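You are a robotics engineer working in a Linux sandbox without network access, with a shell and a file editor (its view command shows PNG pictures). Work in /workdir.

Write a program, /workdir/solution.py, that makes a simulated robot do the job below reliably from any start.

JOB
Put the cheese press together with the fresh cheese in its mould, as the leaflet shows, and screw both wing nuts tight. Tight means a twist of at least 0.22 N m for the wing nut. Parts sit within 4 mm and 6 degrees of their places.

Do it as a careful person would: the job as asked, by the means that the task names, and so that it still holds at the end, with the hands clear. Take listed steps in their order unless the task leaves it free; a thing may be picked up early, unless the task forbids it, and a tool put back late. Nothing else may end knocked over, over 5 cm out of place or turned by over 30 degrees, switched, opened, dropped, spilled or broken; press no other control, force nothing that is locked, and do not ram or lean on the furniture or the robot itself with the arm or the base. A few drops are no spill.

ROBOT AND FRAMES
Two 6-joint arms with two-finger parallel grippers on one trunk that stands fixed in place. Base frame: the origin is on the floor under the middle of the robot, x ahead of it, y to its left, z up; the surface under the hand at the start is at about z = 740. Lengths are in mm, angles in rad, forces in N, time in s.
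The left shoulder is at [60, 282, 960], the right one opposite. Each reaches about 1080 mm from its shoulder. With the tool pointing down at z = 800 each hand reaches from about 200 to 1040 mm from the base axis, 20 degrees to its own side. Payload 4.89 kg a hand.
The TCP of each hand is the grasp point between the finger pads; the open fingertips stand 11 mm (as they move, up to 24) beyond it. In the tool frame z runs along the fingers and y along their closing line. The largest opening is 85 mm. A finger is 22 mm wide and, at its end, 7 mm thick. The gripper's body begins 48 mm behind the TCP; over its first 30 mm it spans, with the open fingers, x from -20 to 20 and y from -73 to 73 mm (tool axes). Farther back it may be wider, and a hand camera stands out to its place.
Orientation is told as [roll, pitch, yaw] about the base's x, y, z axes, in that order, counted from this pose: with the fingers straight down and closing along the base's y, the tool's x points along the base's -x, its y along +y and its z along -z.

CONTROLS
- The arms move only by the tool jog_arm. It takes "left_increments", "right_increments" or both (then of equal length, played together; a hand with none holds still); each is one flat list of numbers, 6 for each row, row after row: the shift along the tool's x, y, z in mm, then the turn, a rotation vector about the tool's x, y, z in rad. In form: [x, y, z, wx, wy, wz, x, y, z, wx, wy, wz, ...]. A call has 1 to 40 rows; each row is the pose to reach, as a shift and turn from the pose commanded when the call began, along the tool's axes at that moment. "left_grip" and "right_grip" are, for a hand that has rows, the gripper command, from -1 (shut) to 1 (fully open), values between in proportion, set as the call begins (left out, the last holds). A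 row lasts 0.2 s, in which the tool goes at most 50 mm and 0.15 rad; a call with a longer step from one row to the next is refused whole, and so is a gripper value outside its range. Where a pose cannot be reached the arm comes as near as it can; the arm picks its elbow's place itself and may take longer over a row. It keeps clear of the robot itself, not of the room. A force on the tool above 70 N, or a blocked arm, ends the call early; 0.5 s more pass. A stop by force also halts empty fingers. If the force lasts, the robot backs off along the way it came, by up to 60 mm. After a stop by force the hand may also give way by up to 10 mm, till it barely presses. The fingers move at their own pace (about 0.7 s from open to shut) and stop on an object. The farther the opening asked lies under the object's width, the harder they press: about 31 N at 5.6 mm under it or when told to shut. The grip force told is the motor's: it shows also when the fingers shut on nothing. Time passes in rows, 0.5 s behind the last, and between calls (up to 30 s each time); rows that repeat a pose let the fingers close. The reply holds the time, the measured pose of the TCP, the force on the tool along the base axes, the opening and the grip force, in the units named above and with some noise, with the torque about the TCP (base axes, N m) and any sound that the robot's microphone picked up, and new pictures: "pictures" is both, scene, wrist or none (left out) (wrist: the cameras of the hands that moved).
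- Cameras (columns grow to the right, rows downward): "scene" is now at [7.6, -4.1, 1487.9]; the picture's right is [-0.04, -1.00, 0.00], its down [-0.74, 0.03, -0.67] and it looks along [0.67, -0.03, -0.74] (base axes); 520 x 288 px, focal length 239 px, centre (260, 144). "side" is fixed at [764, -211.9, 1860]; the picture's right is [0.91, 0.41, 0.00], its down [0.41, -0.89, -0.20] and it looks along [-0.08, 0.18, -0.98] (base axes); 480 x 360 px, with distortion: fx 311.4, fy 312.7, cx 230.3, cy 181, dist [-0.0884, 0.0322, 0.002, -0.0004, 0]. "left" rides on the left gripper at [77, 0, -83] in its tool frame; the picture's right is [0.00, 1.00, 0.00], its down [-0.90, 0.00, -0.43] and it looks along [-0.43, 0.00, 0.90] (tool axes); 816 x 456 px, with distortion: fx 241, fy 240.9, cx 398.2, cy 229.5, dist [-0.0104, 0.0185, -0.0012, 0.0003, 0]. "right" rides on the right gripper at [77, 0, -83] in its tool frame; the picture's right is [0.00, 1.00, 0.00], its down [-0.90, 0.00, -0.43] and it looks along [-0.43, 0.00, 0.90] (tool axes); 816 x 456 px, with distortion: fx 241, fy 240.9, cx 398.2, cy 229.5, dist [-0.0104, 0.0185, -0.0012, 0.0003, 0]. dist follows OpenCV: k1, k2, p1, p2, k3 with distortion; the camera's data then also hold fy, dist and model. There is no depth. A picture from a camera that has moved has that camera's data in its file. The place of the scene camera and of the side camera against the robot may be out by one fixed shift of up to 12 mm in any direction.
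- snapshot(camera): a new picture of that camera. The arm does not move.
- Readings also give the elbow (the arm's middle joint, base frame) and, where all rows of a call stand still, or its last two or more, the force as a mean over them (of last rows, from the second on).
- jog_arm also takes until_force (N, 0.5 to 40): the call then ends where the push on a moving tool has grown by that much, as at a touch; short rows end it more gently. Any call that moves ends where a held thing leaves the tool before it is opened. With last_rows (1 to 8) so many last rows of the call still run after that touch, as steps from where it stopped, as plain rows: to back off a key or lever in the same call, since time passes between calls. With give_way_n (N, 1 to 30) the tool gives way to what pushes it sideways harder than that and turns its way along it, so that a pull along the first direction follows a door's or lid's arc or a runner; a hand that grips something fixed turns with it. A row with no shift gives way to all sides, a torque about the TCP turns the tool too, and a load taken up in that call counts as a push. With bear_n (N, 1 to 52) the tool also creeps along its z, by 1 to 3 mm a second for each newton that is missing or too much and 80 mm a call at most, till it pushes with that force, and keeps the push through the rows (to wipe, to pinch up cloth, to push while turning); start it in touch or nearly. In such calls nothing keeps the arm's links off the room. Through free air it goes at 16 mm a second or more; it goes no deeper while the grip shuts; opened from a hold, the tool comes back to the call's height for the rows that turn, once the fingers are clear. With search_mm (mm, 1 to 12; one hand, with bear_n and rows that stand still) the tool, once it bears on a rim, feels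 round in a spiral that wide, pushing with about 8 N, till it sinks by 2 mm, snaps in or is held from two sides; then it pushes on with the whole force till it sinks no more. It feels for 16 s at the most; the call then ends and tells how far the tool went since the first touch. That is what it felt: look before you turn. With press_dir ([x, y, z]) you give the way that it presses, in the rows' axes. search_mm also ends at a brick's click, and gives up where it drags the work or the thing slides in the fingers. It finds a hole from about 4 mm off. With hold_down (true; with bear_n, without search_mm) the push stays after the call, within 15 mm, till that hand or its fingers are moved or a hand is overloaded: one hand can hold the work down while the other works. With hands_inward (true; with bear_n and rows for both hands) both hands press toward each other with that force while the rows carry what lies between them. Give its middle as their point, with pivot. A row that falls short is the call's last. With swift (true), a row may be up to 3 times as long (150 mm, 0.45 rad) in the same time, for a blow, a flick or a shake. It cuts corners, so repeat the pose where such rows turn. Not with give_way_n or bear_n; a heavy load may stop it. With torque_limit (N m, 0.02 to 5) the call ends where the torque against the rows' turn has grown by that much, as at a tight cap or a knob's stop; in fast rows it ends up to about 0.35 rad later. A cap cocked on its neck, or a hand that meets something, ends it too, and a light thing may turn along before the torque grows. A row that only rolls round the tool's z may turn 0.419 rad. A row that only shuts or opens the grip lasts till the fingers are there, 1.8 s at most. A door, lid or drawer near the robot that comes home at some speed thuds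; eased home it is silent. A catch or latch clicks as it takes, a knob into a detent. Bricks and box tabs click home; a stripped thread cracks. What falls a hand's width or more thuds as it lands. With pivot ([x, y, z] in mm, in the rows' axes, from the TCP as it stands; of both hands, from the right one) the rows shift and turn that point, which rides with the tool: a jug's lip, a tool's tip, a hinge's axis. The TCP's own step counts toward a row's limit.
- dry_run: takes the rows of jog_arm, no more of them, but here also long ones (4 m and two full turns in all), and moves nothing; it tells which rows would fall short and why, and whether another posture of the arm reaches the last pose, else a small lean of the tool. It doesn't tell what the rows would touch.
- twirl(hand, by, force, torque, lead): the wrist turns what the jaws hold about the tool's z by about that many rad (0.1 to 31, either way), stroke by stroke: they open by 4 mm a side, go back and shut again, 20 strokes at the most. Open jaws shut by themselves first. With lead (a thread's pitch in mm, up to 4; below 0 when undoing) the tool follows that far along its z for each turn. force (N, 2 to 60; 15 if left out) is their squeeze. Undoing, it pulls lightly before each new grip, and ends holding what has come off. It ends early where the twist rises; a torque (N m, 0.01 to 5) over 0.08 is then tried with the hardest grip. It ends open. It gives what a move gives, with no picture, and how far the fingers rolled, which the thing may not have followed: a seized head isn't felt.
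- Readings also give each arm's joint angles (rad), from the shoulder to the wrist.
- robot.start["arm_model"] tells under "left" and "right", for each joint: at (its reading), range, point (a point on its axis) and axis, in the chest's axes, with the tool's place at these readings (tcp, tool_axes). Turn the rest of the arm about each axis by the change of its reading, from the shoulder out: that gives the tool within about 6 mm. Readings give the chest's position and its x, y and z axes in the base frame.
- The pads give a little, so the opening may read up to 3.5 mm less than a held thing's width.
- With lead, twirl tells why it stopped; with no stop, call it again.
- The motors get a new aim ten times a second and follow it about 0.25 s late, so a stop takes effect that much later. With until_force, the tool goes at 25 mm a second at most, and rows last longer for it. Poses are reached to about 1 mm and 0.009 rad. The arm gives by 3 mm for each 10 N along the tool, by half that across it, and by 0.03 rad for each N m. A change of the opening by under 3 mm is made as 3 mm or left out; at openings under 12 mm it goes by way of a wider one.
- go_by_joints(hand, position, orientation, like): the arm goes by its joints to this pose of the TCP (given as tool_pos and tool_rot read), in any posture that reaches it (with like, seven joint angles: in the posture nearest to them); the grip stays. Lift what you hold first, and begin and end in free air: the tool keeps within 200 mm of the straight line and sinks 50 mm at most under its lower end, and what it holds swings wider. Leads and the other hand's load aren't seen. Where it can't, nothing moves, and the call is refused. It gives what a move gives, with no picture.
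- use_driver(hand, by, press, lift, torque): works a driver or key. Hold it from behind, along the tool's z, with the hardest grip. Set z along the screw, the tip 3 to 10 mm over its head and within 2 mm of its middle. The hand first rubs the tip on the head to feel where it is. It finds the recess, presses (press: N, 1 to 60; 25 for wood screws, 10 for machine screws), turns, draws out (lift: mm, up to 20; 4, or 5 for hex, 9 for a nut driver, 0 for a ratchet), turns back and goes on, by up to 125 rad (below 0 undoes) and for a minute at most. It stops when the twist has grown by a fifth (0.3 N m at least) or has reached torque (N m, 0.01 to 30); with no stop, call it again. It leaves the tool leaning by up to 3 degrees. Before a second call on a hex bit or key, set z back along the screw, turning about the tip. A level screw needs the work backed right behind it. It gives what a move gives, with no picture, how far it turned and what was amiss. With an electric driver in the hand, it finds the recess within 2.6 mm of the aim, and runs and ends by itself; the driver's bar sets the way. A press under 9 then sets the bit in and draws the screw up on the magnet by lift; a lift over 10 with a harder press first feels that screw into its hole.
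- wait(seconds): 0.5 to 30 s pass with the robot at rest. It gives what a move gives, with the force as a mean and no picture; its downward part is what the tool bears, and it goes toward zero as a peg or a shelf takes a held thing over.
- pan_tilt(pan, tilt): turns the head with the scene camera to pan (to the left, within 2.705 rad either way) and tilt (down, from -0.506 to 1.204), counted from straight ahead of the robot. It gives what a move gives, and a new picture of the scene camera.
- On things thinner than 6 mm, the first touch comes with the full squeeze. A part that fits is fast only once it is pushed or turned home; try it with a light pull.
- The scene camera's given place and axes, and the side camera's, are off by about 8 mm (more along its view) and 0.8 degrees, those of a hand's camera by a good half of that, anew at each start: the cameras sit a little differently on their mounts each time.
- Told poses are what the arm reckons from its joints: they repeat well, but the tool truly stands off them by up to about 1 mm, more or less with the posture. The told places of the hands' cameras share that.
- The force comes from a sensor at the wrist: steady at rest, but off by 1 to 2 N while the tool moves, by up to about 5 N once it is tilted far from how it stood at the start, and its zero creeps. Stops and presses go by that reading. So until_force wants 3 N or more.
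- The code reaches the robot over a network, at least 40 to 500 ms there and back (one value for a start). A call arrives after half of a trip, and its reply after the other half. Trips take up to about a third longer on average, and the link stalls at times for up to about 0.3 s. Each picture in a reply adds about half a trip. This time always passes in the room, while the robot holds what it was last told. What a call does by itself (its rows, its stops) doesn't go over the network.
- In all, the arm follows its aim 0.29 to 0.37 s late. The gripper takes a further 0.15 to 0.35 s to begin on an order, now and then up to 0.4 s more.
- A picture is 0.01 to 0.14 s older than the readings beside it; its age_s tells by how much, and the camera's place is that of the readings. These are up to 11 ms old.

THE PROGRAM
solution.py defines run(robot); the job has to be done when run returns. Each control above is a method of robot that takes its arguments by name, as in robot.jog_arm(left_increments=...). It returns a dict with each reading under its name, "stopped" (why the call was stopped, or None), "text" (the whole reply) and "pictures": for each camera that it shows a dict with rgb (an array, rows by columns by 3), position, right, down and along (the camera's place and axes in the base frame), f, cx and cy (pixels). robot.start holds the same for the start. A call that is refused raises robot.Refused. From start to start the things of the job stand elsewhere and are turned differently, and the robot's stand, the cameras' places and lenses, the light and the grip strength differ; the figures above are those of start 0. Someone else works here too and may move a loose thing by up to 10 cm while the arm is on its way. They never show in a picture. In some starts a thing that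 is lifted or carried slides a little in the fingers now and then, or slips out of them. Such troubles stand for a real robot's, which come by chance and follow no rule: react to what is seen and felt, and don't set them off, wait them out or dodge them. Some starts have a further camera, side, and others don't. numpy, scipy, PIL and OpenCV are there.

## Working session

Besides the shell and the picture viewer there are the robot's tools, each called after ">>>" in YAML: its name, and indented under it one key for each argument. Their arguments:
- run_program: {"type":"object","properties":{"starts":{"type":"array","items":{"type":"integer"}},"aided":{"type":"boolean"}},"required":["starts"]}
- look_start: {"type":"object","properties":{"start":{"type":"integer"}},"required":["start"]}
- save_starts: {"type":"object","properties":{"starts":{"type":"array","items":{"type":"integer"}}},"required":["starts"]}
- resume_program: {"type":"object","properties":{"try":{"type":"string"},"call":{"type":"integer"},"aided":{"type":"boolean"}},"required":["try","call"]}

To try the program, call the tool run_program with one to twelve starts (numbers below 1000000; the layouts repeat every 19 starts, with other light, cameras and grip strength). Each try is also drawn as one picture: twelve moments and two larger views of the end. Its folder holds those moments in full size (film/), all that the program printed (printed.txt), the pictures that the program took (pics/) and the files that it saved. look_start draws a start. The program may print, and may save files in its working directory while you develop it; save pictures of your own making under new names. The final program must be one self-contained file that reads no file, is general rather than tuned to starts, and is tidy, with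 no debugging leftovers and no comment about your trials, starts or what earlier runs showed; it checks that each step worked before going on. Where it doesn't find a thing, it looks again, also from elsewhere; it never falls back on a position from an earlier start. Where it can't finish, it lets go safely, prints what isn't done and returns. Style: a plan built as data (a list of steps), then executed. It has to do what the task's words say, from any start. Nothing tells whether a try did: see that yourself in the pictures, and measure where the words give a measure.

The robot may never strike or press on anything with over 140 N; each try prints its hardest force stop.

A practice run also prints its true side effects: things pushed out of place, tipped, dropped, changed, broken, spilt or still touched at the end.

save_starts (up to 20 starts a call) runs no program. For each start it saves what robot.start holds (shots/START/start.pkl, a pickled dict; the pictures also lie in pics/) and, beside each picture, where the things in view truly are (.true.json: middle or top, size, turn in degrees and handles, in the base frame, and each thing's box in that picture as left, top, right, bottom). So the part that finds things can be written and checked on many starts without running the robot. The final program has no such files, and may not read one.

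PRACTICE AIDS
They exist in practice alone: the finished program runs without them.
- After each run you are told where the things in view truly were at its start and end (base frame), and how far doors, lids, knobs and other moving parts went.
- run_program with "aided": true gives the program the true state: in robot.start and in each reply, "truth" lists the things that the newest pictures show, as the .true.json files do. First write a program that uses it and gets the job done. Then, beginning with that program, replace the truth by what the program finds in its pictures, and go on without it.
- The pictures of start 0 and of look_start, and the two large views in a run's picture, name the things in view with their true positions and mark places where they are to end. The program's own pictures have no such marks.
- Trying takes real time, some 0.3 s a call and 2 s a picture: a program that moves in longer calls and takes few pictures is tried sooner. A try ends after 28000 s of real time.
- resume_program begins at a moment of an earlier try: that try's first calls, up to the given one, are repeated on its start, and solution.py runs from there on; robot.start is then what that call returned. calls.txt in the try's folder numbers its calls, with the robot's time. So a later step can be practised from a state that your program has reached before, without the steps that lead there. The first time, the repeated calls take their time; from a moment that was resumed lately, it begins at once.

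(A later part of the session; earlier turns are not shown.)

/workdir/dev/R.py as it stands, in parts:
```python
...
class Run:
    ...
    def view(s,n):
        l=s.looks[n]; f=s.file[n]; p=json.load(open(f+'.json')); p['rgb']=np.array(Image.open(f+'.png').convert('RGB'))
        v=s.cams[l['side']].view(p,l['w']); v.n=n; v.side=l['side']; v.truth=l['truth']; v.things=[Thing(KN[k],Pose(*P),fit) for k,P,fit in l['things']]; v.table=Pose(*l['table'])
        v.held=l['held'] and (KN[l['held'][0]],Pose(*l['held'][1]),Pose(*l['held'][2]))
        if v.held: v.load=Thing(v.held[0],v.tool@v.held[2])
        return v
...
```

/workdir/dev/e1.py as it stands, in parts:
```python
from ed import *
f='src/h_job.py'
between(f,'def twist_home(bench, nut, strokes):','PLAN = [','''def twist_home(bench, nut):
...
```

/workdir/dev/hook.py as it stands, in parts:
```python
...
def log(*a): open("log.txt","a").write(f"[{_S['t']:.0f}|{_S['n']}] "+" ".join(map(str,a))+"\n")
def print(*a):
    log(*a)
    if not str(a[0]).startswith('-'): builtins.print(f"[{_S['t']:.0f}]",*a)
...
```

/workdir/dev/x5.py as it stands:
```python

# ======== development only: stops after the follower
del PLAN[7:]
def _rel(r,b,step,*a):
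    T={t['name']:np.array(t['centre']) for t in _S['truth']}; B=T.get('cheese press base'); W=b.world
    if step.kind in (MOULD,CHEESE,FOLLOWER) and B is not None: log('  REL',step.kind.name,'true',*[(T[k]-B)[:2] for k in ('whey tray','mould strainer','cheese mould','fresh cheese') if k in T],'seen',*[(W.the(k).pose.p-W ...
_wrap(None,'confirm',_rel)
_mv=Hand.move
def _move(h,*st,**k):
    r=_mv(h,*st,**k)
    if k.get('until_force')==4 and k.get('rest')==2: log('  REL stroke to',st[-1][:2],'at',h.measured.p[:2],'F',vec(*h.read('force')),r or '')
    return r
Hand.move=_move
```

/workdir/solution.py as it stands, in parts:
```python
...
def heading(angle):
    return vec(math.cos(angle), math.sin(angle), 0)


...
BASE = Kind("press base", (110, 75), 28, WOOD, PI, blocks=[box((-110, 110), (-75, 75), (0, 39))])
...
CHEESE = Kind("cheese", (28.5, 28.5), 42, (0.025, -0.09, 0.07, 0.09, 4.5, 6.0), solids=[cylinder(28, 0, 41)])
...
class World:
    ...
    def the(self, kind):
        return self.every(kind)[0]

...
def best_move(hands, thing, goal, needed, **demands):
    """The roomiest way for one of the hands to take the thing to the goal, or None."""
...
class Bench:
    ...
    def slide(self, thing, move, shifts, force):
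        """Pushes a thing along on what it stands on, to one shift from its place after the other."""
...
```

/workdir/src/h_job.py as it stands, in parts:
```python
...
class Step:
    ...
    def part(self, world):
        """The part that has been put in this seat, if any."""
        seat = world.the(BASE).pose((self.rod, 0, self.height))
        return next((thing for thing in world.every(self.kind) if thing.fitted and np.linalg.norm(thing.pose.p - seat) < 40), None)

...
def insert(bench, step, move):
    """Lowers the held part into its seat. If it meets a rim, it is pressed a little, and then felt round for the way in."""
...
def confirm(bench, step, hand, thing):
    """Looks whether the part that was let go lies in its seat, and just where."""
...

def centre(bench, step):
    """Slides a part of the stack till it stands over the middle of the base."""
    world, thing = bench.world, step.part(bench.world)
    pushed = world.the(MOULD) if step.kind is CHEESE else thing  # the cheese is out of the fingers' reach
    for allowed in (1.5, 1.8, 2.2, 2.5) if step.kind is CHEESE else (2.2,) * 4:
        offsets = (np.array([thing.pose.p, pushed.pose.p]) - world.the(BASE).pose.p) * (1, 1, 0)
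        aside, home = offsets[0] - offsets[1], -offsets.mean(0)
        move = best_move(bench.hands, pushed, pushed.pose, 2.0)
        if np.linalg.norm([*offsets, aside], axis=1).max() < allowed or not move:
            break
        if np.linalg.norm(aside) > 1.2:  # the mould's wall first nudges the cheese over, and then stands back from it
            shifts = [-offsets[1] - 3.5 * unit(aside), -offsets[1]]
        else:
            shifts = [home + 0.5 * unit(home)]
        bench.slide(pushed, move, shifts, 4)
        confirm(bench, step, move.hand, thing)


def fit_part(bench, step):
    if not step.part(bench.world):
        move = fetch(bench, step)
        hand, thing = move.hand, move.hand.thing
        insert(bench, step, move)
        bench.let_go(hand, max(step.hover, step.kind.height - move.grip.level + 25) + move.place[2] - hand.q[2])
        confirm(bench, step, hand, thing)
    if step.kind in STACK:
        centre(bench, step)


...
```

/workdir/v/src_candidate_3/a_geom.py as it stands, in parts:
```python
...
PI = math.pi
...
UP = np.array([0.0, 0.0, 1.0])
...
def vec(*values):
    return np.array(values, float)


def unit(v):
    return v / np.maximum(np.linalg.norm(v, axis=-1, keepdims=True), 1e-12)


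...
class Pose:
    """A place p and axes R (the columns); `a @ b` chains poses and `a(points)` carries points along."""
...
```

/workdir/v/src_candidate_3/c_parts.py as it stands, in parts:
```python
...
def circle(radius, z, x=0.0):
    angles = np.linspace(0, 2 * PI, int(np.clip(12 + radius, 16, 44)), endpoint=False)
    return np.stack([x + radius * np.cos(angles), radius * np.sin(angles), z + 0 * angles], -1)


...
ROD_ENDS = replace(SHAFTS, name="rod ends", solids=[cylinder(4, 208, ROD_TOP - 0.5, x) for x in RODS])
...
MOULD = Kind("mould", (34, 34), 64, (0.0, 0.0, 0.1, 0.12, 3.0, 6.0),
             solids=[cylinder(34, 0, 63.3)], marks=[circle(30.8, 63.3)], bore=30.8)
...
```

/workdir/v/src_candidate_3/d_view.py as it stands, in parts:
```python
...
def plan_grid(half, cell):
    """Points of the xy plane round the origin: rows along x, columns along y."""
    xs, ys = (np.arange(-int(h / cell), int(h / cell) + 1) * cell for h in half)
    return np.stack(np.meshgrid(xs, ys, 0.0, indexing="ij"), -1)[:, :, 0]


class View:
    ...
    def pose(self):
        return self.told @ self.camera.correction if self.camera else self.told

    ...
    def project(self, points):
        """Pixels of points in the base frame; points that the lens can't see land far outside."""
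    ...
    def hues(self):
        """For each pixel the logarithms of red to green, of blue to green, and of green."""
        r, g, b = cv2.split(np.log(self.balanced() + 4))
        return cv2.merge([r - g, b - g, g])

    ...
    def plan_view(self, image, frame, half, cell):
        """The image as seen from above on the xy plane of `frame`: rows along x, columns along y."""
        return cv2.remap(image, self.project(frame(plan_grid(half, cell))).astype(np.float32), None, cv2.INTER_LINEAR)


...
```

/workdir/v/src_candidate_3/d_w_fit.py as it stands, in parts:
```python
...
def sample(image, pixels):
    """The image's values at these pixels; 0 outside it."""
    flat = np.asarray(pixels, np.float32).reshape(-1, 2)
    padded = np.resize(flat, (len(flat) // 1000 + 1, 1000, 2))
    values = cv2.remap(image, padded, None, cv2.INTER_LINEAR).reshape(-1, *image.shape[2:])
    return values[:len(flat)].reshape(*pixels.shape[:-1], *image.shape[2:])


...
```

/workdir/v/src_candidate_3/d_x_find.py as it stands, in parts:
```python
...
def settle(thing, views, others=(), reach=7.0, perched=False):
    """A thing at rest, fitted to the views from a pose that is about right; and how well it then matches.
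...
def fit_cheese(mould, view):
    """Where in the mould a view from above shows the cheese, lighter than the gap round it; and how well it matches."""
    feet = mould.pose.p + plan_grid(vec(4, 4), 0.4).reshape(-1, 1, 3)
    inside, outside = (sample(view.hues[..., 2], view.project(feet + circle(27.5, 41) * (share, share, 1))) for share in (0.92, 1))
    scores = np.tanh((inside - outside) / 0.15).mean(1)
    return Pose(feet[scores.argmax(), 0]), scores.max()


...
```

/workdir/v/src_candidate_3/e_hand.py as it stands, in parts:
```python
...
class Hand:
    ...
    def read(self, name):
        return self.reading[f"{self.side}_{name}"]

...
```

```bash
cd /workdir && grep -l "fit_cheese\|CHEESE" dev/s*.py; cat dev/s6.py; for f in $(grep -l "fit_cheese" dev/s*.py | tail -1); do cat $f; done; ls runs/041_start300/pics | head -8; sed -n 1,110p src/d_view.py
```

```text
dev/s25.py
dev/s4.py
from R import *
class Rb: pass
import tr
def rebuild(name,n):
    r=Run(name); v=r.view(n); rb=Rb(); rb.start=tr.start(int(name.split('start')[1])%19); b=Bench(rb); W=b.world; W.table=v.table; W.surveyed=True; W.things=v.things
    for h in b.hands:
        places = np.array([(x, y * h.outward, 1130, 0, 0) for x in (360, 420) for y in range(430, 229, -50)], float); h.home=places[h.clearance(places).clip(max=30).argmax()]; h.q=h.home
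    return r,v,b
if __name__=='__main__':
    r,v,b=rebuild('022_start39',148); W=b.world; h=b.hands[0]; t=W.the(FOLLOWER); h.q=vec(811.9,224.1,785.2,.785,0); h.opening=8
    h.hold=tool_pose(h.q).inv@t.pose; h.thing=t; W.things=W.besides(t); h.q=raised(h.q,30)
    hover=raised(vec(565.6,-24,864.9,.785,0),46); first=b.beside(h,hover,(80,-80,40,-40,0,130,-130),2); print(first,h.clearance([h.q,first[0],hover],load=(t,h.hold)))
    for z in range(0,300,25): print(z,h.clearance([raised(h.q,z),raised(first[0],z)],load=(t,h.hold)))
    print(len(h.find_way(first[0],830)))
from R import *
C=[]
for name,ns in (('030_start127',(167,182,197,212)),('030_start109',(146,161)),('030_start117',(144,160)),('030_start103',(145,160))):
    r=Run(name)
    for n in ns:
        v=r.view(n); V=[r.view(k) for k in r.looks if k<=n][-2:]; T={x['name']:np.array(x['centre']) for x in v.truth}
        m=[t for t in v.things if t.kind is MOULD][0]; m=settle(m,V,[t for t in v.things if t is not m and t.kind is not ROD_ENDS],3.)[0]
        C.append((v,m,(T['fresh cheese']-T['cheese mould'])[:2]))
print([(round(float(np.linalg.norm((fit_cheese(m,v)[0].p-m.pose.p)[:2]-tr)),1),round(float(fit_cheese(m,v)[1]),2)) for v,m,tr in C])
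r=Run('030_start109')
for n in r.looks:
    if 100<n<143:
        v=r.view(n); m=[t for t in v.things if t.kind is MOULD and t.fitted]
        if m: print(n,round(float(fit_cheese(m[0],v)[1]),2),end=' ')
000_left.json
000_left.png
000_right.json
000_right.png
000_scene.json
000_scene.png
000_side.json
000_side.png


# ---------------------------------------------------------------- pictures and cameras

def told_pose(picture):
    """The camera's pose as the robot tells it: x to the picture's right, y down, z ahead."""
    u, _, v = np.linalg.svd(np.array([picture["right"], picture["down"], picture["along"]], float).T)
    return Pose(vec(*picture["position"]), u @ v)


def plan_grid(half, cell):
    """Points of the xy plane round the origin: rows along x, columns along y."""
    xs, ys = (np.arange(-int(h / cell), int(h / cell) + 1) * cell for h in half)
    return np.stack(np.meshgrid(xs, ys, 0.0, indexing="ij"), -1)[:, :, 0]


class View:
    """A picture with the lens and the pose it was taken from."""

    def __init__(self, picture, camera=None, opening=None):
        self.rgb = np.ascontiguousarray(picture["rgb"], np.uint8)
        self.focal = vec(picture["f"], picture.get("fy", picture["f"]))
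        self.centre = vec(picture["cx"], picture["cy"])
        self.dist = vec(*picture.get("dist", [0] * 5))
        self.told = told_pose(picture)
        self.picture, self.camera, self.opening = picture, camera, opening
        self.load = None  # the thing in the fingers

    @property
    def pose(self):
        return self.told @ self.camera.correction if self.camera else self.told

    @property
    def tool(self):
        return self.told @ self.camera.mount.inv

    def in_tool_frame(self):
        """The same picture as if the tool stood at the origin."""
        view = copy.copy(self)
        view.told = self.camera.mount
        return view

    def project(self, points):
        """Pixels of points in the base frame; points that the lens can't see land far outside."""
        local = self.pose.inv(points)
        x, y = (local[..., i] / np.maximum(local[..., 2], 1) for i in (0, 1))
        k1, k2, p1, p2, k3 = self.dist
        r2 = np.minimum(x * x + y * y, 5)
        scale = 1 + r2 * (k1 + r2 * (k2 + r2 * k3))
        x, y = x * scale + 2 * p1 * x * y + p2 * (r2 + 2 * x * x), y * scale + 2 * p2 * x * y + p1 * (r2 + 2 * y * y)
        return np.where(local[..., 2:] > 1, np.stack([x, y], -1) * self.focal + self.centre, -1e4).clip(-1e4, 1e4)

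    def sight_lines(self, pixels):
        """Unit rays through these pixels, in the camera's own frame."""
        matrix = np.vstack([np.c_[np.diag(self.focal), self.centre], UP])
        flat = cv2.undistortPointsIter(np.reshape(pixels, (-1, 1, 2)).astype(float), matrix, self.dist, None, None, (3, 30, 1e-6))
        return unit(np.c_[flat[:, 0], np.ones(len(flat))])

    def balanced(self):
        return cv2.GaussianBlur((self.rgb * self.camera.gains).astype(np.float32), (0, 0), 0.6)

    @cached_property
    def hues(self):
        """For each pixel the logarithms of red to green, of blue to green, and of green."""
        r, g, b = cv2.split(np.log(self.balanced() + 4))
        return cv2.merge([r - g, b - g, g])

    @cached_property
    def slopes(self):
        """The products of the colour gradient's parts: xx, xy, yy."""
        x, y = (cv2.Scharr(self.balanced(), cv2.CV_32F, *d, scale=1 / 32) for d in ((1, 0), (0, 1)))
        return cv2.merge([(x * x).mean(2), (x * y).mean(2), (y * y).mean(2)])

    @cached_property
    def gaps_closed(self):
        """The same view with thin dark lines filled in, so that the coils of a spring make one shape."""
        view = View(self.picture, self.camera, self.opening)
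        view.rgb = cv2.morphologyEx(self.rgb, cv2.MORPH_CLOSE, cv2.getStructuringElement(cv2.MORPH_ELLIPSE, (5, 5)))
        return view

    @cached_property
    def unhidden(self):
        return self.open_area()

    def fill(self, mask, points, value):
        """Paints the outline round these points into the mask."""
        points = points[self.pose.inv(points)[:, 2] > 10]
        if len(points) > 2:
            hull = cv2.convexHull(self.project(points).astype(np.float32))
            cv2.fillConvexPoly(mask, np.round(hull * 8).astype(np.int32), value, shift=3)

    def open_area(self, border=2):
        """A mask of the pixels that the hand itself does not cover."""
        mask = np.ones(self.rgb.shape[:2], np.uint8)
        if self.camera:
            for corners in hand_outlines(self.opening):
                self.fill(mask, self.tool(corners), 0)
        return cv2.erode(mask, np.ones((2 * border + 1,) * 2, np.uint8), borderValue=0)

    def plan_view(self, image, frame, half, cell):
        """The image as seen from above on the xy plane of `frame`: rows along x, columns along y."""
        return cv2.remap(image, self.project(frame(plan_grid(half, cell))).astype(np.float32), None, cv2.INTER_LINEAR)


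def hand_outlines(opening):
    """The corners of convex pieces that cover the gripper as its camera sees it, in the tool frame."""
    tip, pad = fingertip(opening), opening / 2
    pieces = [(11, [(pad, tip), (pad + 7, tip), (pad + 13, tip - 38), (pad, tip - 38)]),
              (14, [(pad, tip - 38), (pad + 13, tip - 38), (pad + 32, tip - 47), (pad + 32, tip - 57), (pad, tip - 51)]),
              (20, [(pad + 1, tip - 40), (pad + 14, tip - 41), (30, -75), (5, -75)]),
```

```bash
cd /workdir; cat dev/R.py; for d in runs/041_*; do grep -n "REL cheese" $d/log.txt | cut -c1-40; done
```

```text
from L import *
import json
from PIL import Image
KN={k.name:k for k in list(NAMES.values())+[BOARD,LEAFLET,SHAFTS,ROD_ENDS]}
class Run:
    def __init__(s,name):
        s.d=glob.glob(f'/workdir/runs/{name}')[0]; D=pickle.load(open(s.d+'/looks.pkl','rb')); s.looks={l['n']:l for l in D['looks']}; s.cams={}
        for h,(m,c,g) in D['cams'].items():
            cam=HandCamera.__new__(HandCamera); cam.mount=Pose(*m); cam.correction=Pose(*c); cam.gains=g; s.cams[h]=cam
        s.files=sorted((f[:-4] for f in glob.glob(s.d+'/pics/*.png') if not f.split('/')[-1].startswith('000_')),key=lambda f:int(f.split('/')[-1].split('_')[0])); s.file=dict(zip(s.looks,s.files)); s.nl=len(s.looks)
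    def view(s,n):
        l=s.looks[n]; f=s.file[n]; p=json.load(open(f+'.json')); p['rgb']=np.array(Image.open(f+'.png').convert('RGB'))
        v=s.cams[l['side']].view(p,l['w']); v.n=n; v.side=l['side']; v.truth=l['truth']; v.things=[Thing(KN[k],Pose(*P),fit) for k,P,fit in l['things']]; v.table=Pose(*l['table'])
        v.held=l['held'] and (KN[l['held'][0]],Pose(*l['held'][1]),Pose(*l['held'][2]))
        if v.held: v.load=Thing(v.held[0],v.tool@v.held[2])
        return v
def draw(v,things,scale=1.5,box=None):
    im=v.rgb[:,:,::-1]; x0,y0,x1,y1=box or (0,0,816,456); im=cv2.resize(im[y0:y1,x0:x1],None,fx=scale,fy=scale,interpolation=cv2.INTER_CUBIC); load=v.load
    for t in things:
        v.load=None if t is load else load
        o=Outline(t,v,[x for x in v.things if x.kind is not t.kind and x.kind is not ROD_ENDS] if t is not load else (),4)
        for p,r in zip(o.pixels,o.rim):
            q=(p-(x0,y0)+.5)*scale-.5; cv2.circle(im,(int(q[0]*8),int(q[1]*8)),8,(0,255,0) if r else (255,0,255),-1,cv2.LINE_AA,3)
    v.load=load; cv2.putText(im,str(v.n),(4,16),0,.55,(0,255,255),1); return im
57:[256|143]   REL cheese true [1. 0.] [
66:[278|159]   REL cheese true [1. 0.] [
58:[316|150]   REL cheese true [1. 0.] [
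67:[342|166]   REL cheese true [1. 0.] [
55:[265|144]   REL cheese true [0. 1.] [
63:[295|160]   REL cheese true [0. 1.] [
72:[328|177]   REL cheese true [0. 1.] [
62:[300|153]   REL cheese true [-2.  0.]
71:[328|169]   REL cheese true [-1.  0.]
```

```bash
cd /workdir && cat > dev/s26.py <<'E'
from R import *
import re
C=[]
for d in sorted(glob.glob('/workdir/runs/041_*')+glob.glob('/workdir/runs/037_*')+glob.glob('/workdir/runs/030_*')):
    name=d.split('/')[-1]
    if not os.path.exists(d+'/looks.pkl'): continue
    r=Run(name)
    for n in [int(m) for m in re.findall(r'\|(\d+)\]\s+seated cheese',open(d+'/log.txt').read())]:
        if n not in r.looks: continue
        v=r.view(n); V=[r.view(k) for k in [k for k in r.looks if k<=n][-2:]]; T={x['name']:np.array(x['centre']) for x in v.truth}
        if 'fresh cheese' not in T or 'cheese mould' not in T: continue
        m=[t for t in v.things if t.kind is MOULD][0]; m=settle(m,V,[t for t in v.things if t is not m and t.kind is not ROD_ENDS],3.)[0]
        C.append((name,n,v,m,(T['fresh cheese']-T['cheese mould'])[:2]))
if __name__=='__main__':
    tiles=[]
    for name,n,v,m,tr in C:
        e=(fit_cheese(m,v)[0].p-m.pose.p)[:2]; print(name,n,'true',tr,'seen',e.round(1),'eye',(v.pose.p-m.pose.p).round(0))
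        im=v.plan_view(v.rgb,Pose(m.pose.p+UP*41),vec(38,38),0.4)[:,:,::-1].copy(); c=im.shape[0]//2
        cv2.putText(im,f'{tr[0]:.0f},{tr[1]:.0f}',(3,14),0,.5,(0,0,255),1); cv2.drawMarker(im,(c,c),(0,0,255),0,8); tiles.append(im)
    tiles+= [tiles[0]*0]*(-len(tiles)%7)
    cv2.imwrite('/workdir/v/cheese_top.png',np.vstack([np.hstack(tiles[i:i+7]) for i in range(0,len(tiles),7)]))
E
sed -i '1a import os' dev/s26.py; cd dev && OMP_NUM_THREADS=1 python s26.py
```

```text
030_start103 145 true [0. 1.] seen [0.8 0.4] eye [  0.  -2. 184.]
030_start103 160 true [-1.  2.] seen [0.  0.8] eye [ -1.   0. 185.]
030_start109 146 true [ 0. -3.] seen [ 0.  -2.4] eye [  5.   4. 180.]
030_start109 161 true [ 0. -3.] seen [ 0. -2.] eye [  6.   3. 181.]
030_start117 144 true [-2.  1.] seen [-1.2  0.4] eye [ -0.   1. 194.]
030_start117 160 true [-2.  1.] seen [-1.2  0.4] eye [ -1.  -3. 201.]
030_start127 167 true [2. 1.] seen [2.  0.4] eye [  3.  -2. 191.]
030_start127 182 true [2. 2.] seen [1.6 1.2] eye [ -2.   5. 190.]
030_start127 197 true [2. 1.] seen [1.2 0. ] eye [ -3.   5. 190.]
030_start127 212 true [1. 1.] seen [0.8 0.8] eye [ -2.   5. 190.]
037_start201 131 true [-2.  0.] seen [-0.4  0. ] eye [  0.  -7. 191.]
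037_start202 142 true [ 0. -1.] seen [ 0.4 -1.2] eye [ -1.   2. 191.]
037_start204 144 true [0. 0.] seen [ 0.8 -0.4] eye [  3.   3. 195.]
037_start221 143 true [-2.  3.] seen [-0.8  1.2] eye [ -1.   7. 198.]
037_start221 160 true [-2.  3.] seen [-0.8  1.2] eye [  1.  -0. 188.]
041_start221 143 true [-3.  1.] seen [-1.2 -0.4] eye [ -1.   8. 198.]
041_start221 159 true [-1.  1.] seen [-0.4  0. ] eye [ -3.   8. 198.]
041_start300 150 true [-3.  1.] seen [-1.2  0. ] eye [  3.  -0. 184.]
041_start300 166 true [-1.  1.] seen [-0.4  0.4] eye [  1.   0. 183.]
041_start304 144 true [-1. -2.] seen [ 0.8 -0.8] eye [ -4.  -1. 198.]
041_start304 160 true [ 1. -3.] seen [ 0. -2.] eye [  1.   6. 198.]
041_start304 177 true [ 1. -1.] seen [ 1.2 -0.4] eye [ -2.  -2. 198.]
041_start308 153 true [0. 3.] seen [0.8 1.6] eye [  0.  -6. 193.]
041_start308 169 true [0. 1.] seen [0.4 0.4] eye [  2.   2. 194.]
```

View /workdir/v/cheese_top.png

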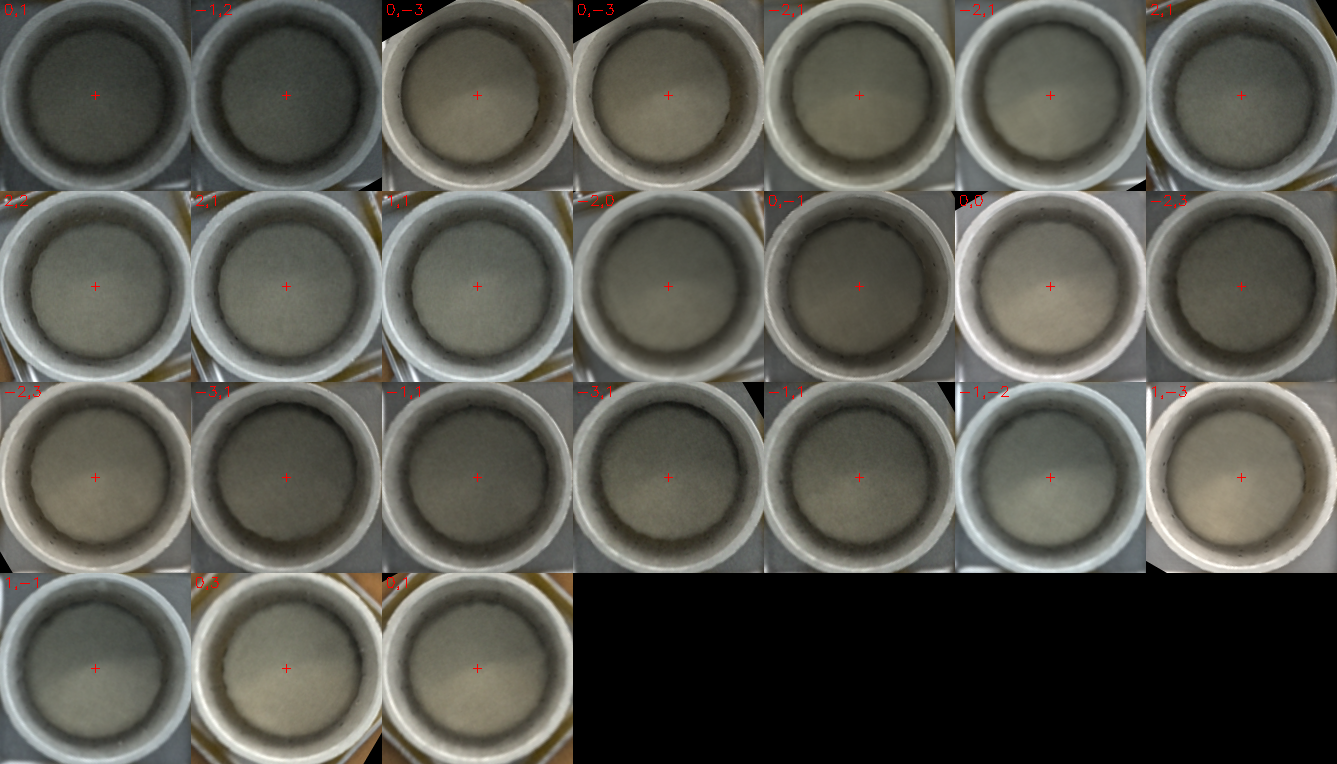

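```bash
cd /workdir/dev && cat > s27.py <<'E'
from s26 import *
TR=np.array([c[4] for c in C])
def rep(tag,E):
    E=np.array(E); g=(E*TR).sum()/(TR*TR).sum(); g2=(E*TR).sum()/(E*E).sum(); e=np.linalg.norm(E-TR,axis=1); e2=np.linalg.norm(E*g2-TR,axis=1)
    print(f'{tag:34s} gain {g:.2f} rms {np.sqrt((e**2).mean()):.2f} max {e.max():.2f} | x{g2:.2f}: rms {np.sqrt((e2**2).mean()):.2f} max {e2.max():.2f} bias {(E*g2-TR).mean(0).round(2)}')
def est(m,v,a,b,s,z=41):
    feet = m.pose.p + plan_grid(vec(4, 4), 0.25).reshape(-1, 1, 3)
    i,o=(sample(v.hues[..., 2], v.project(feet + circle(r, z)*1.0)) for r in (a,b))
    sc=np.tanh((i-o)/s).mean(1); return (feet[sc.argmax(),0]-m.pose.p)[:2]
for a,b in ((25.3,27.5),(24,26),(24,27),(25,26.5),(25,27),(26,28),(26,29),(23,26),(27,29)):
    for s in (0.05,0.15,0.6):
        rep(f'{a} {b} {s}',[est(m,v,a,b,s) for _,_,v,m,_ in C])
E
OMP_NUM_THREADS=1 python s27.py
```

```text
Traceback (most recent call last):
  File "/workdir/dev/s27.py", line 12, in <module>
    rep(f'{a} {b} {s}',[est(m,v,a,b,s) for _,_,v,m,_ in C])
                        ~~~^^^^^^^^^^^
  File "/workdir/dev/s27.py", line 9, in est
    sc=np.tanh((i-o)/s).mean(1); return (feet[sc.argmax(),0]-m.pose.p)[:2]
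                ~^~
ValueError: operands could not be broadcast together with shapes (1089,37) (1089,39) 
```

```bash
cd /workdir/dev && sed -i 's/circle(r, z)\*1.0/circle(28, z)*(r\/28,r\/28,1)/' s27.py && OMP_NUM_THREADS=1 python s27.py
```

```text
25.3 27.5 0.05                     gain 0.45 rms 1.51 max 3.05 | x1.50: rms 1.36 max 2.78 bias [ 0.76 -0.65]
25.3 27.5 0.15                     gain 0.48 rms 1.42 max 2.70 | x1.53: rms 1.23 max 2.31 bias [ 0.71 -0.52]
25.3 27.5 0.6                      gain 0.52 rms 1.34 max 2.50 | x1.47: rms 1.17 max 2.29 bias [ 0.67 -0.46]
24 26 0.05                         gain 0.41 rms 1.53 max 2.85 | x1.78: rms 1.25 max 2.34 bias [ 0.59 -0.33]
24 26 0.15                         gain 0.39 rms 1.58 max 3.05 | x1.74: rms 1.35 max 2.74 bias [ 0.55 -0.1 ]
24 26 0.6                          gain 0.19 rms 2.62 max 4.16 | x0.32: rms 2.31 max 3.78 bias [ 0.48 -0.59]
24 27 0.05                         gain 0.48 rms 1.38 max 2.36 | x1.65: rms 1.11 max 1.96 bias [ 0.49 -0.51]
24 27 0.15                         gain 0.47 rms 1.39 max 2.50 | x1.63: rms 1.13 max 1.97 bias [ 0.65 -0.42]
24 27 0.6                          gain 0.42 rms 1.58 max 2.85 | x1.53: rms 1.43 max 2.81 bias [ 0.71 -0.55]
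25 26.5 0.05                       gain 0.41 rms 1.53 max 2.80 | x1.74: rms 1.26 max 2.24 bias [ 0.57 -0.39]
25 26.5 0.15                       gain 0.40 rms 1.60 max 2.85 | x1.60: rms 1.44 max 2.72 bias [ 0.73 -0.34]
25 26.5 0.6                        gain 0.32 rms 1.96 max 3.26 | x1.01: rms 1.96 max 3.26 bias [ 0.68 -0.61]
25 27 0.05                         gain 0.44 rms 1.53 max 2.85 | x1.52: rms 1.38 max 2.47 bias [ 0.81 -0.55]
25 27 0.15                         gain 0.46 rms 1.45 max 2.70 | x1.62: rms 1.22 max 2.14 bias [ 0.69 -0.53]
25 27 0.6                          gain 0.42 rms 1.59 max 2.85 | x1.46: rms 1.47 max 2.77 bias [ 0.73 -0.63]
26 28 0.05                         gain 0.44 rms 1.54 max 2.70 | x1.49: rms 1.41 max 3.00 bias [ 0.8  -0.61]
26 28 0.15                         gain 0.46 rms 1.47 max 2.70 | x1.53: rms 1.30 max 2.67 bias [ 0.74 -0.57]
26 28 0.6                          gain 0.49 rms 1.37 max 2.50 | x1.58: rms 1.14 max 2.33 bias [ 0.66 -0.47]
26 29 0.05                         gain 0.34 rms 1.73 max 3.05 | x1.68: rms 1.57 max 3.11 bias [ 0.84 -0.51]
26 29 0.15                         gain 0.34 rms 1.71 max 3.05 | x1.76: rms 1.51 max 2.98 bias [ 0.79 -0.5 ]
26 29 0.6                          gain 0.27 rms 1.83 max 3.01 | x2.12: rms 1.57 max 2.98 bias [ 0.81 -0.35]
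23 26 0.05                         gain 0.39 rms 1.54 max 2.85 | x1.93: rms 1.17 max 2.27 bias [ 0.44 -0.18]
23 26 0.15                         gain 0.37 rms 1.59 max 3.01 | x2.01: rms 1.22 max 2.50 bias [ 0.52 -0.06]
23 26 0.6                          gain 0.16 rms 2.72 max 4.65 | x0.25: rms 2.33 max 3.87 bias [ 0.5  -0.53]
27 29 0.05                         gain 0.34 rms 1.76 max 3.29 | x1.49: rms 1.67 max 4.41 bias [ 0.71 -0.18]
27 29 0.15                         gain 0.23 rms 1.92 max 3.20 | x2.03: rms 1.73 max 3.24 bias [0.67 0.05]
27 29 0.6                          gain 0.08 rms 2.33 max 3.75 | x0.70: rms 2.31 max 3.66 bias [ 0.5  -0.25]
```

```bash
cd /workdir/dev && cat > s28.py <<'E'
from s26 import *
TR=np.array([c[4] for c in C])
def rep(tag,E):
    E=np.array(E); g=(E*TR).sum()/(TR*TR).sum(); g2=(E*TR).sum()/(E*E).sum(); e=np.linalg.norm(E-TR,axis=1); e2=np.linalg.norm(E*g2-TR,axis=1)
    print(f'{tag:24s} gain {g:.2f} rms {np.sqrt((e**2).mean()):.2f} max {e.max():.2f} | x{g2:.2f}: rms {np.sqrt((e2**2).mean()):.2f} max {e2.max():.2f} bias {(E*g2-TR).mean(0).round(2)}')
ang=np.linspace(0,2*PI,72,endpoint=False); U=np.stack([np.cos(ang),np.sin(ang),0*ang],-1); rr=np.arange(18,37,0.25)
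P=[sample(v.hues[...,2],v.project(m.pose.p+UP*41+rr[:,None,None]*U)) for _,_,v,m,_ in C]
for lo,hi in ((24,31),(25,30),(25,32)):
    k=(rr>=lo)&(rr<=hi); E=[]
    for p in P:
        r=rr[k][p[k].argmin(0)]; E.append(2*(r[:,None]*U[:,:2]).mean(0))
    rep(f'darkest {lo}-{hi}',E)
for f in (0.2,0.35,0.5,0.7):
    E=[]
    for p in P:
        k=(rr>=22)&(rr<=31); q=p[k]; ref=p[(rr>=21)&(rr<=23)].mean(0); low=q.min(0); r=rr[k][(q<ref-f*(ref-low)).argmax(0)]; E.append(2*(r[:,None]*U[:,:2]).mean(0))
    rep(f'fall {f}',E)
import matplotlib; matplotlib.use('Agg'); import matplotlib.pyplot as plt
fig,ax=plt.subplots(2,5,figsize=(15,6)); sel=[i for i,t in enumerate(TR) if np.linalg.norm(t)>2.7][:10]
for a,i in zip(ax.ravel(),sel):
    d=U[:,:2]@unit(TR[i]); a.plot(rr,P[i][:,d>0.9].mean(1),'r',rr,P[i][:,d<-0.9].mean(1),'b'); a.set_title(f'{C[i][0]} {TR[i]}',fontsize=8); a.grid()
plt.tight_layout(); plt.savefig('/workdir/v/cheese_prof.png',dpi=80)
E
OMP_NUM_THREADS=1 python s28.py
```

```text
darkest 24-31            gain 0.46 rms 1.43 max 2.59 | x1.65: rms 1.18 max 2.59 bias [ 0.62 -0.41]
darkest 25-30            gain 0.46 rms 1.43 max 2.59 | x1.65: rms 1.18 max 2.59 bias [ 0.62 -0.41]
darkest 25-32            gain 0.46 rms 1.43 max 2.59 | x1.64: rms 1.18 max 2.59 bias [ 0.61 -0.41]
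fall 0.2                 gain 0.34 rms 1.64 max 2.97 | x2.22: rms 1.18 max 2.47 bias [ 0.46 -0.42]
fall 0.35                gain 0.38 rms 1.57 max 2.82 | x1.93: rms 1.22 max 2.71 bias [ 0.59 -0.47]
fall 0.5                 gain 0.42 rms 1.50 max 2.71 | x1.76: rms 1.21 max 2.62 bias [ 0.63 -0.5 ]
fall 0.7                 gain 0.48 rms 1.38 max 2.54 | x1.62: rms 1.12 max 2.39 bias [ 0.6  -0.47]Traceback (most recent call last):
  File "/workdir/dev/s28.py", line 18, in <module>
    import matplotlib; matplotlib.use('Agg'); import matplotlib.pyplot as plt
    ^^^^^^^^^^^^^^^^^
ModuleNotFoundError: No module named 'matplotlib'
```

```bash
cd /workdir && python - <<'E'
import sys; sys.path.insert(0,'/workdir/dev')
from ed import *
s=open('src/h_job.py').read()
a=s.index('def centre(bench, step):'); b=s.index('def fit_part(')
s=s[:a]+'''def centre(bench, step):
    """Slides a part of the stack till it stands over the middle of the base. The cheese is out of the fingers' reach:
    for it the mould is led round a small circle, so that its wall nudges the cheese inward."""
    world, thing = bench.world, step.part(bench.world)
    pushed, allowed = (world.the(MOULD), 1.6) if step.kind is CHEESE else (thing, 2.2)
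    for attempt in range(4):
        offsets = (np.array([thing.pose.p, pushed.pose.p]) - world.the(BASE).pose.p) * (1, 1, 0)
        inward, home = offsets[1] - offsets[0], -offsets.mean(0)
        if step.kind is CHEESE and (attempt == 0 or np.linalg.norm(inward) > 1.5):
            bearings = math.atan2(inward[1], inward[0]) + np.arange(7) * PI / 3
            shifts = [3.6 * heading(bearing) - offsets[1] for bearing in bearings] + [-offsets[1]]
        elif np.linalg.norm(offsets, axis=1).max() > allowed:
            shifts = [home + 0.5 * unit(home)]
        else:
            break
        move = best_move(bench.hands, pushed, pushed.pose, 2.0)
        if move:
            bench.slide(pushed, move, shifts, 4)
            confirm(bench, step, move.hand, thing)


'''+s[b:]
open('src/h_job.py','w').write(s)
E
dev/mk.sh dev/hook.py dev/x5.py
```

```text
(no output)
```

>>> run_program:
  starts: [300,304,308,221,201,109]
  aided: true

```text
start 300: the program ran to its end; ended at 401 s after 193 calls; force stops 0; side effects: none; picture: runs/042_start300/film.png
truly, at the start (base frame, mm): cheese press base middle [678.0, 17.0, 858.0], turned -178.0 degrees; whey tray middle [540.0, 266.0, 750.0], turned 90.0 degrees; mould strainer middle [661.0, 375.0, 749.0], turned -104.0 degrees; cheese mould middle [518.0, 451.0, 772.0], turned -57.0 degrees; fresh cheese middle [797.0, 286.0, 761.0], turned 173.0 degrees; press follower middle [812.0, 161.0, 757.0], turned -155.0 degrees; pusher block middle [638.0, -132.0, 763.0], turned 166.0 degrees; press bar middle [488.0, -185.0, 749.0], turned 87.0 degrees; spring spacer middle [605.0, 165.0, 747.0], turned 22.0 degrees; press spring middle [540.0, -246.0, 759.0], turned -131.0 degrees; brass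 collar middle [517.0, -8.0, 744.0], turned -10.0 degrees; spring spacer middle [647.0, -258.0, 747.0], turned -104.0 degrees; press spring middle [625.0, -213.0, 759.0], turned -22.0 degrees; brass collar middle [489.0, -337.0, 744.0], turned -67.0 degrees; wing nut middle [565.0, -417.0, 749.0], turned 4.0 degrees; wing nut middle [559.0, -164.0, 749.0], turned 77.0 degrees
truly, at the end (base frame, mm): cheese press base middle [678.0, 17.0, 858.0], turned -178.0 degrees; whey tray middle [678.0, 17.0, 781.0], turned 92.0 degrees; mould strainer middle [678.0, 16.0, 784.0], turned -101.0 degrees; cheese mould middle [678.0, 17.0, 812.0], turned -57.0 degrees; fresh cheese middle [678.0, 17.0, 801.0], turned 175.0 degrees; press follower middle [678.0, 17.0, 839.0], turned -155.0 degrees; pusher block middle [638.0, -132.0, 763.0], turned 166.0 degrees; press bar middle [488.0, -185.0, 749.0], turned 87.0 degrees; spring spacer middle [605.0, 165.0, 747.0], turned 22.0 degrees; press spring middle [540.0, -246.0, 759.0], turned -131.0 degrees; brass collar middle [517.0, -8.0, 744.0], turned -10.0 degrees; spring spacer middle [647.0, -258.0, 747.0], turned -104.0 degrees; press spring middle [625.0, -213.0, 759.0], turned -22.0 degrees; brass collar middle [489.0, -337.0, 744.0], turned -67.0 degrees; wing nut middle [565.0, -417.0, 749.0], turned 4.0 degrees; wing nut middle [559.0, -164.0, 749.0], turned 77.0 degrees
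[229]   trouble: the cheese is no longer where it was seen
[401] The press is put together and both wing nuts are tight.

start 304: the program ran to its end; ended at 341 s after 180 calls; force stops 0; side effects: none; picture: runs/042_start304/film.png
truly, at the start (base frame, mm): cheese press base middle [656.0, 26.0, 858.0], turned -92.0 degrees; whey tray middle [510.0, 240.0, 750.0], turned 108.0 degrees; mould strainer middle [557.0, 424.0, 749.0], turned 1.0 degrees; cheese mould middle [779.0, 424.0, 772.0], turned -50.0 degrees; fresh cheese middle [634.0, 234.0, 768.0], turned 109.0 degrees; press follower middle [821.0, 142.0, 757.0], turned -160.0 degrees; pusher block middle [526.0, -291.0, 763.0], turned -12.0 degrees; press bar middle [506.0, -84.0, 749.0], turned 83.0 degrees; spring spacer middle [649.0, -256.0, 747.0], turned -176.0 degrees; press spring middle [602.0, -129.0, 759.0], turned -169.0 degrees; brass collar middle [518.0, -394.0, 744.0], turned -38.0 degrees; spring spacer middle [605.0, -449.0, 747.0], turned 38.0 degrees; press spring middle [787.0, -9.0, 759.0], turned 156.0 degrees; brass collar middle [522.0, -466.0, 744.0], turned -50.0 degrees; wing nut middle [586.0, -186.0, 749.0], turned 87.0 degrees; wing nut middle [636.0, -323.0, 749.0], turned -37.0 degrees
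truly, at the end (base frame, mm): cheese press base middle [656.0, 26.0, 858.0], turned -92.0 degrees; whey tray middle [657.0, 26.0, 781.0], turned 88.0 degrees; mould strainer middle [658.0, 26.0, 784.0], turned -1.0 degrees; cheese mould middle [657.0, 26.0, 812.0], turned -50.0 degrees; fresh cheese middle [656.0, 26.0, 801.0], turned 66.0 degrees; press follower middle [657.0, 27.0, 839.0], turned -160.0 degrees; pusher block middle [526.0, -291.0, 763.0], turned -12.0 degrees; press bar middle [506.0, -84.0, 749.0], turned 83.0 degrees; spring spacer middle [649.0, -256.0, 747.0], turned -176.0 degrees; press spring middle [602.0, -129.0, 759.0], turned -169.0 degrees; brass collar middle [518.0, -394.0, 744.0], turned -38.0 degrees; spring spacer middle [605.0, -449.0, 747.0], turned 38.0 degrees; press spring middle [787.0, -9.0, 759.0], turned 156.0 degrees; brass collar middle [522.0, -466.0, 744.0], turned -50.0 degrees; wing nut middle [586.0, -186.0, 749.0], turned 87.0 degrees; wing nut middle [636.0, -323.0, 749.0], turned -37.0 degrees
[341] The press is put together and both wing nuts are tight.

start 308: the program ran to its end; ended at 395 s after 212 calls; force stops 0; side effects: none; picture: runs/042_start308/film.png
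truly, at the start (base frame, mm): cheese press base middle [732.0, 44.0, 858.0], turned -44.0 degrees; whey tray middle [542.0, 277.0, 750.0], turned -90.0 degrees; mould strainer middle [637.0, 418.0, 749.0], turned 175.0 degrees; cheese mould middle [824.0, 245.0, 772.0], turned 39.0 degrees; fresh cheese middle [513.0, 141.0, 761.0], turned 9.0 degrees; press follower middle [823.0, 386.0, 757.0], turned -7.0 degrees; pusher block middle [525.0, 31.0, 763.0], turned 51.0 degrees; press bar middle [523.0, -230.0, 749.0], turned -82.0 degrees; spring spacer middle [637.0, -167.0, 747.0], turned 166.0 degrees; press spring middle [462.0, -227.0, 759.0], turned -120.0 degrees; brass collar middle [462.0, 60.0, 744.0], turned -173.0 degrees; spring spacer middle [616.0, -118.0, 747.0], turned -1.0 degrees; press spring middle [530.0, -79.0, 759.0], turned -31.0 degrees; brass collar middle [622.0, -323.0, 744.0], turned -85.0 degrees; wing nut middle [562.0, -492.0, 749.0], turned -6.0 degrees; wing nut middle [625.0, -268.0, 749.0], turned -14.0 degrees
truly, at the end (base frame, mm): cheese press base middle [732.0, 44.0, 858.0], turned -44.0 degrees; whey tray middle [732.0, 45.0, 781.0], turned -44.0 degrees; mould strainer middle [731.0, 45.0, 784.0], turned 174.0 degrees; cheese mould middle [732.0, 44.0, 812.0], turned -6.0 degrees; fresh cheese middle [733.0, 45.0, 801.0], turned 11.0 degrees; press follower middle [733.0, 44.0, 839.0], turned -38.0 degrees; pusher block middle [525.0, 31.0, 763.0], turned 51.0 degrees; press bar middle [523.0, -230.0, 749.0], turned -82.0 degrees; spring spacer middle [637.0, -167.0, 747.0], turned 166.0 degrees; press spring middle [462.0, -227.0, 759.0], turned -120.0 degrees; brass collar middle [462.0, 60.0, 744.0], turned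 -173.0 degrees; spring spacer middle [616.0, -118.0, 747.0], turned -1.0 degrees; press spring middle [530.0, -79.0, 759.0], turned -31.0 degrees; brass collar middle [622.0, -323.0, 744.0], turned -85.0 degrees; wing nut middle [562.0, -492.0, 749.0], turned -6.0 degrees; wing nut middle [625.0, -268.0, 749.0], turned -14.0 degrees
[395] The press is put together and both wing nuts are tight.

start 221: the program ran to its end; ended at 376 s after 210 calls; force stops 0; side effects: none; picture: runs/042_start221/film.png
truly, at the start (base frame, mm): cheese press base middle [761.0, -50.0, 858.0], turned 180.0 degrees; whey tray middle [550.0, 198.0, 750.0], turned 2.0 degrees; mould strainer middle [480.0, 383.0, 749.0], turned -115.0 degrees; cheese mould middle [601.0, 378.0, 772.0], turned -64.0 degrees; fresh cheese middle [807.0, 129.0, 761.0], turned 103.0 degrees; press follower middle [822.0, 376.0, 757.0], turned -49.0 degrees; pusher block middle [644.0, -426.0, 763.0], turned 127.0 degrees; press bar middle [496.0, -295.0, 749.0], turned -91.0 degrees; spring spacer middle [620.0, -253.0, 747.0], turned 106.0 degrees; press spring middle [579.0, -114.0, 759.0], turned -19.0 degrees; brass collar middle [511.0, -95.0, 744.0], turned 126.0 degrees; spring spacer middle [601.0, -184.0, 747.0], turned -29.0 degrees; press spring middle [464.0, -89.0, 759.0], turned 153.0 degrees; brass collar middle [517.0, -502.0, 744.0], turned 76.0 degrees; wing nut middle [434.0, -409.0, 749.0], turned -120.0 degrees; wing nut middle [583.0, -53.0, 749.0], turned -65.0 degrees
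truly, at the end (base frame, mm): cheese press base middle [730.0, -50.0, 858.0], turned -178.0 degrees; whey tray middle [730.0, -50.0, 781.0], turned 2.0 degrees; mould strainer middle [730.0, -50.0, 784.0], turned -116.0 degrees; cheese mould middle [731.0, -51.0, 812.0], turned -61.0 degrees; fresh cheese middle [731.0, -50.0, 801.0], turned 99.0 degrees; press follower middle [731.0, -50.0, 839.0], turned -49.0 degrees; pusher block middle [644.0, -426.0, 763.0], turned 127.0 degrees; press bar middle [496.0, -295.0, 749.0], turned -91.0 degrees; spring spacer middle [620.0, -253.0, 747.0], turned 106.0 degrees; press spring middle [579.0, -114.0, 759.0], turned -19.0 degrees; brass collar middle [511.0, -95.0, 744.0], turned 126.0 degrees; spring spacer middle [601.0, -184.0, 747.0], turned -29.0 degrees; press spring middle [464.0, -89.0, 759.0], turned 153.0 degrees; brass collar middle [517.0, -502.0, 744.0], turned 76.0 degrees; wing nut middle [434.0, -409.0, 749.0], turned -120.0 degrees; wing nut middle [583.0, -53.0, 749.0], turned -65.0 degrees
[235]   trouble: it has slipped out of the fingers
[376] The press is put together and both wing nuts are tight.

start 201: the program ran to its end; ended at 542 s after 218 calls; force stops 0; side effects: none; picture: runs/042_start201/film.png
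truly, at the start (base frame, mm): cheese press base middle [792.0, -2.0, 858.0], turned -73.0 degrees; whey tray middle [570.0, 204.0, 750.0], turned -171.0 degrees; mould strainer middle [860.0, 215.0, 749.0], turned -67.0 degrees; cheese mould middle [582.0, 374.0, 772.0], turned 113.0 degrees; fresh cheese middle [893.0, 337.0, 761.0], turned 137.0 degrees; press follower middle [765.0, 335.0, 757.0], turned -100.0 degrees; pusher block middle [595.0, 2.0, 763.0], turned -95.0 degrees; press bar middle [582.0, -414.0, 749.0], turned -84.0 degrees; spring spacer middle [539.0, -36.0, 747.0], turned -42.0 degrees; press spring middle [661.0, -242.0, 759.0], turned -8.0 degrees; brass collar middle [628.0, -164.0, 744.0], turned 101.0 degrees; spring spacer middle [575.0, -131.0, 747.0], turned -153.0 degrees; press spring middle [644.0, -72.0, 759.0], turned -79.0 degrees; brass collar middle [551.0, -223.0, 744.0], turned 124.0 degrees; wing nut middle [674.0, -500.0, 749.0], turned 37.0 degrees; wing nut middle [690.0, -328.0, 749.0], turned -50.0 degrees
truly, at the end (base frame, mm): cheese press base middle [792.0, -2.0, 858.0], turned -73.0 degrees; whey tray middle [793.0, -1.0, 781.0], turned -162.0 degrees; mould strainer middle [793.0, -1.0, 784.0], turned -56.0 degrees; cheese mould middle [792.0, -1.0, 812.0], turned 115.0 degrees; fresh cheese middle [791.0, -2.0, 801.0], turned 103.0 degrees; press follower middle [791.0, -2.0, 839.0], turned -100.0 degrees; pusher block middle [595.0, 2.0, 763.0], turned -95.0 degrees; press bar middle [582.0, -414.0, 749.0], turned -84.0 degrees; spring spacer middle [539.0, -36.0, 747.0], turned -42.0 degrees; press spring middle [661.0, -242.0, 759.0], turned -8.0 degrees; brass collar middle [628.0, -164.0, 744.0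], turned 101.0 degrees; spring spacer middle [575.0, -131.0, 747.0], turned -153.0 degrees; press spring middle [715.0, -127.0, 759.0], turned -84.0 degrees; brass collar middle [551.0, -223.0, 744.0], turned 124.0 degrees; wing nut middle [674.0, -500.0, 749.0], turned 37.0 degrees; wing nut middle [690.0, -328.0, 749.0], turned -50.0 degrees
[541] The press is put together and both wing nuts are tight.

start 109: the program ran to its end; ended at 364 s after 180 calls; force stops 0; side effects: none; picture: runs/042_start109/film.png
truly, at the start (base frame, mm): cheese press base middle [658.0, 27.0, 858.0], turned -87.0 degrees; whey tray middle [501.0, -17.0, 750.0], turned 95.0 degrees; mould strainer middle [503.0, 402.0, 749.0], turned -1.0 degrees; cheese mould middle [648.0, 388.0, 772.0], turned -84.0 degrees; fresh cheese middle [820.0, 294.0, 761.0], turned -142.0 degrees; press follower middle [755.0, 424.0, 757.0], turned -142.0 degrees; pusher block middle [506.0, 149.0, 763.0], turned 38.0 degrees; press bar middle [504.0, -204.0, 749.0], turned -92.0 degrees; spring spacer middle [592.0, -214.0, 747.0], turned -142.0 degrees; press spring middle [655.0, -122.0, 759.0], turned -46.0 degrees; brass collar middle [660.0, -293.0, 744.0], turned 78.0 degrees; spring spacer middle [773.0, -48.0, 747.0], turned 111.0 degrees; press spring middle [551.0, -406.0, 759.0], turned 30.0 degrees; brass collar middle [441.0, -213.0, 744.0], turned 74.0 degrees; wing nut middle [516.0, -466.0, 749.0], turned 84.0 degrees; wing nut middle [607.0, -377.0, 749.0], turned -95.0 degrees
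truly, at the end (base frame, mm): cheese press base middle [658.0, 27.0, 858.0], turned -87.0 degrees; whey tray middle [658.0, 27.0, 781.0], turned 94.0 degrees; mould strainer middle [658.0, 28.0, 784.0], turned -5.0 degrees; cheese mould middle [658.0, 27.0, 812.0], turned -82.0 degrees; fresh cheese middle [659.0, 26.0, 801.0], turned -143.0 degrees; press follower middle [658.0, 28.0, 839.0], turned -143.0 degrees; pusher block middle [506.0, 149.0, 763.0], turned 38.0 degrees; press bar middle [504.0, -204.0, 749.0], turned -92.0 degrees; spring spacer middle [592.0, -214.0, 747.0], turned -142.0 degrees; press spring middle [655.0, -122.0, 759.0], turned -46.0 degrees; brass collar middle [660.0, -293.0, 744.0], turned 78.0 degrees; spring spacer middle [773.0, -48.0, 747.0], turned 111.0 degrees; press spring middle [551.0, -406.0, 759.0], turned 30.0 degrees; brass collar middle [441.0, -213.0, 744.0], turned 74.0 degrees; wing nut middle [516.0, -466.0, 749.0], turned 84.0 degrees; wing nut middle [607.0, -377.0, 749.0], turned -95.0 degrees
[364] The press is put together and both wing nuts are tight.
```

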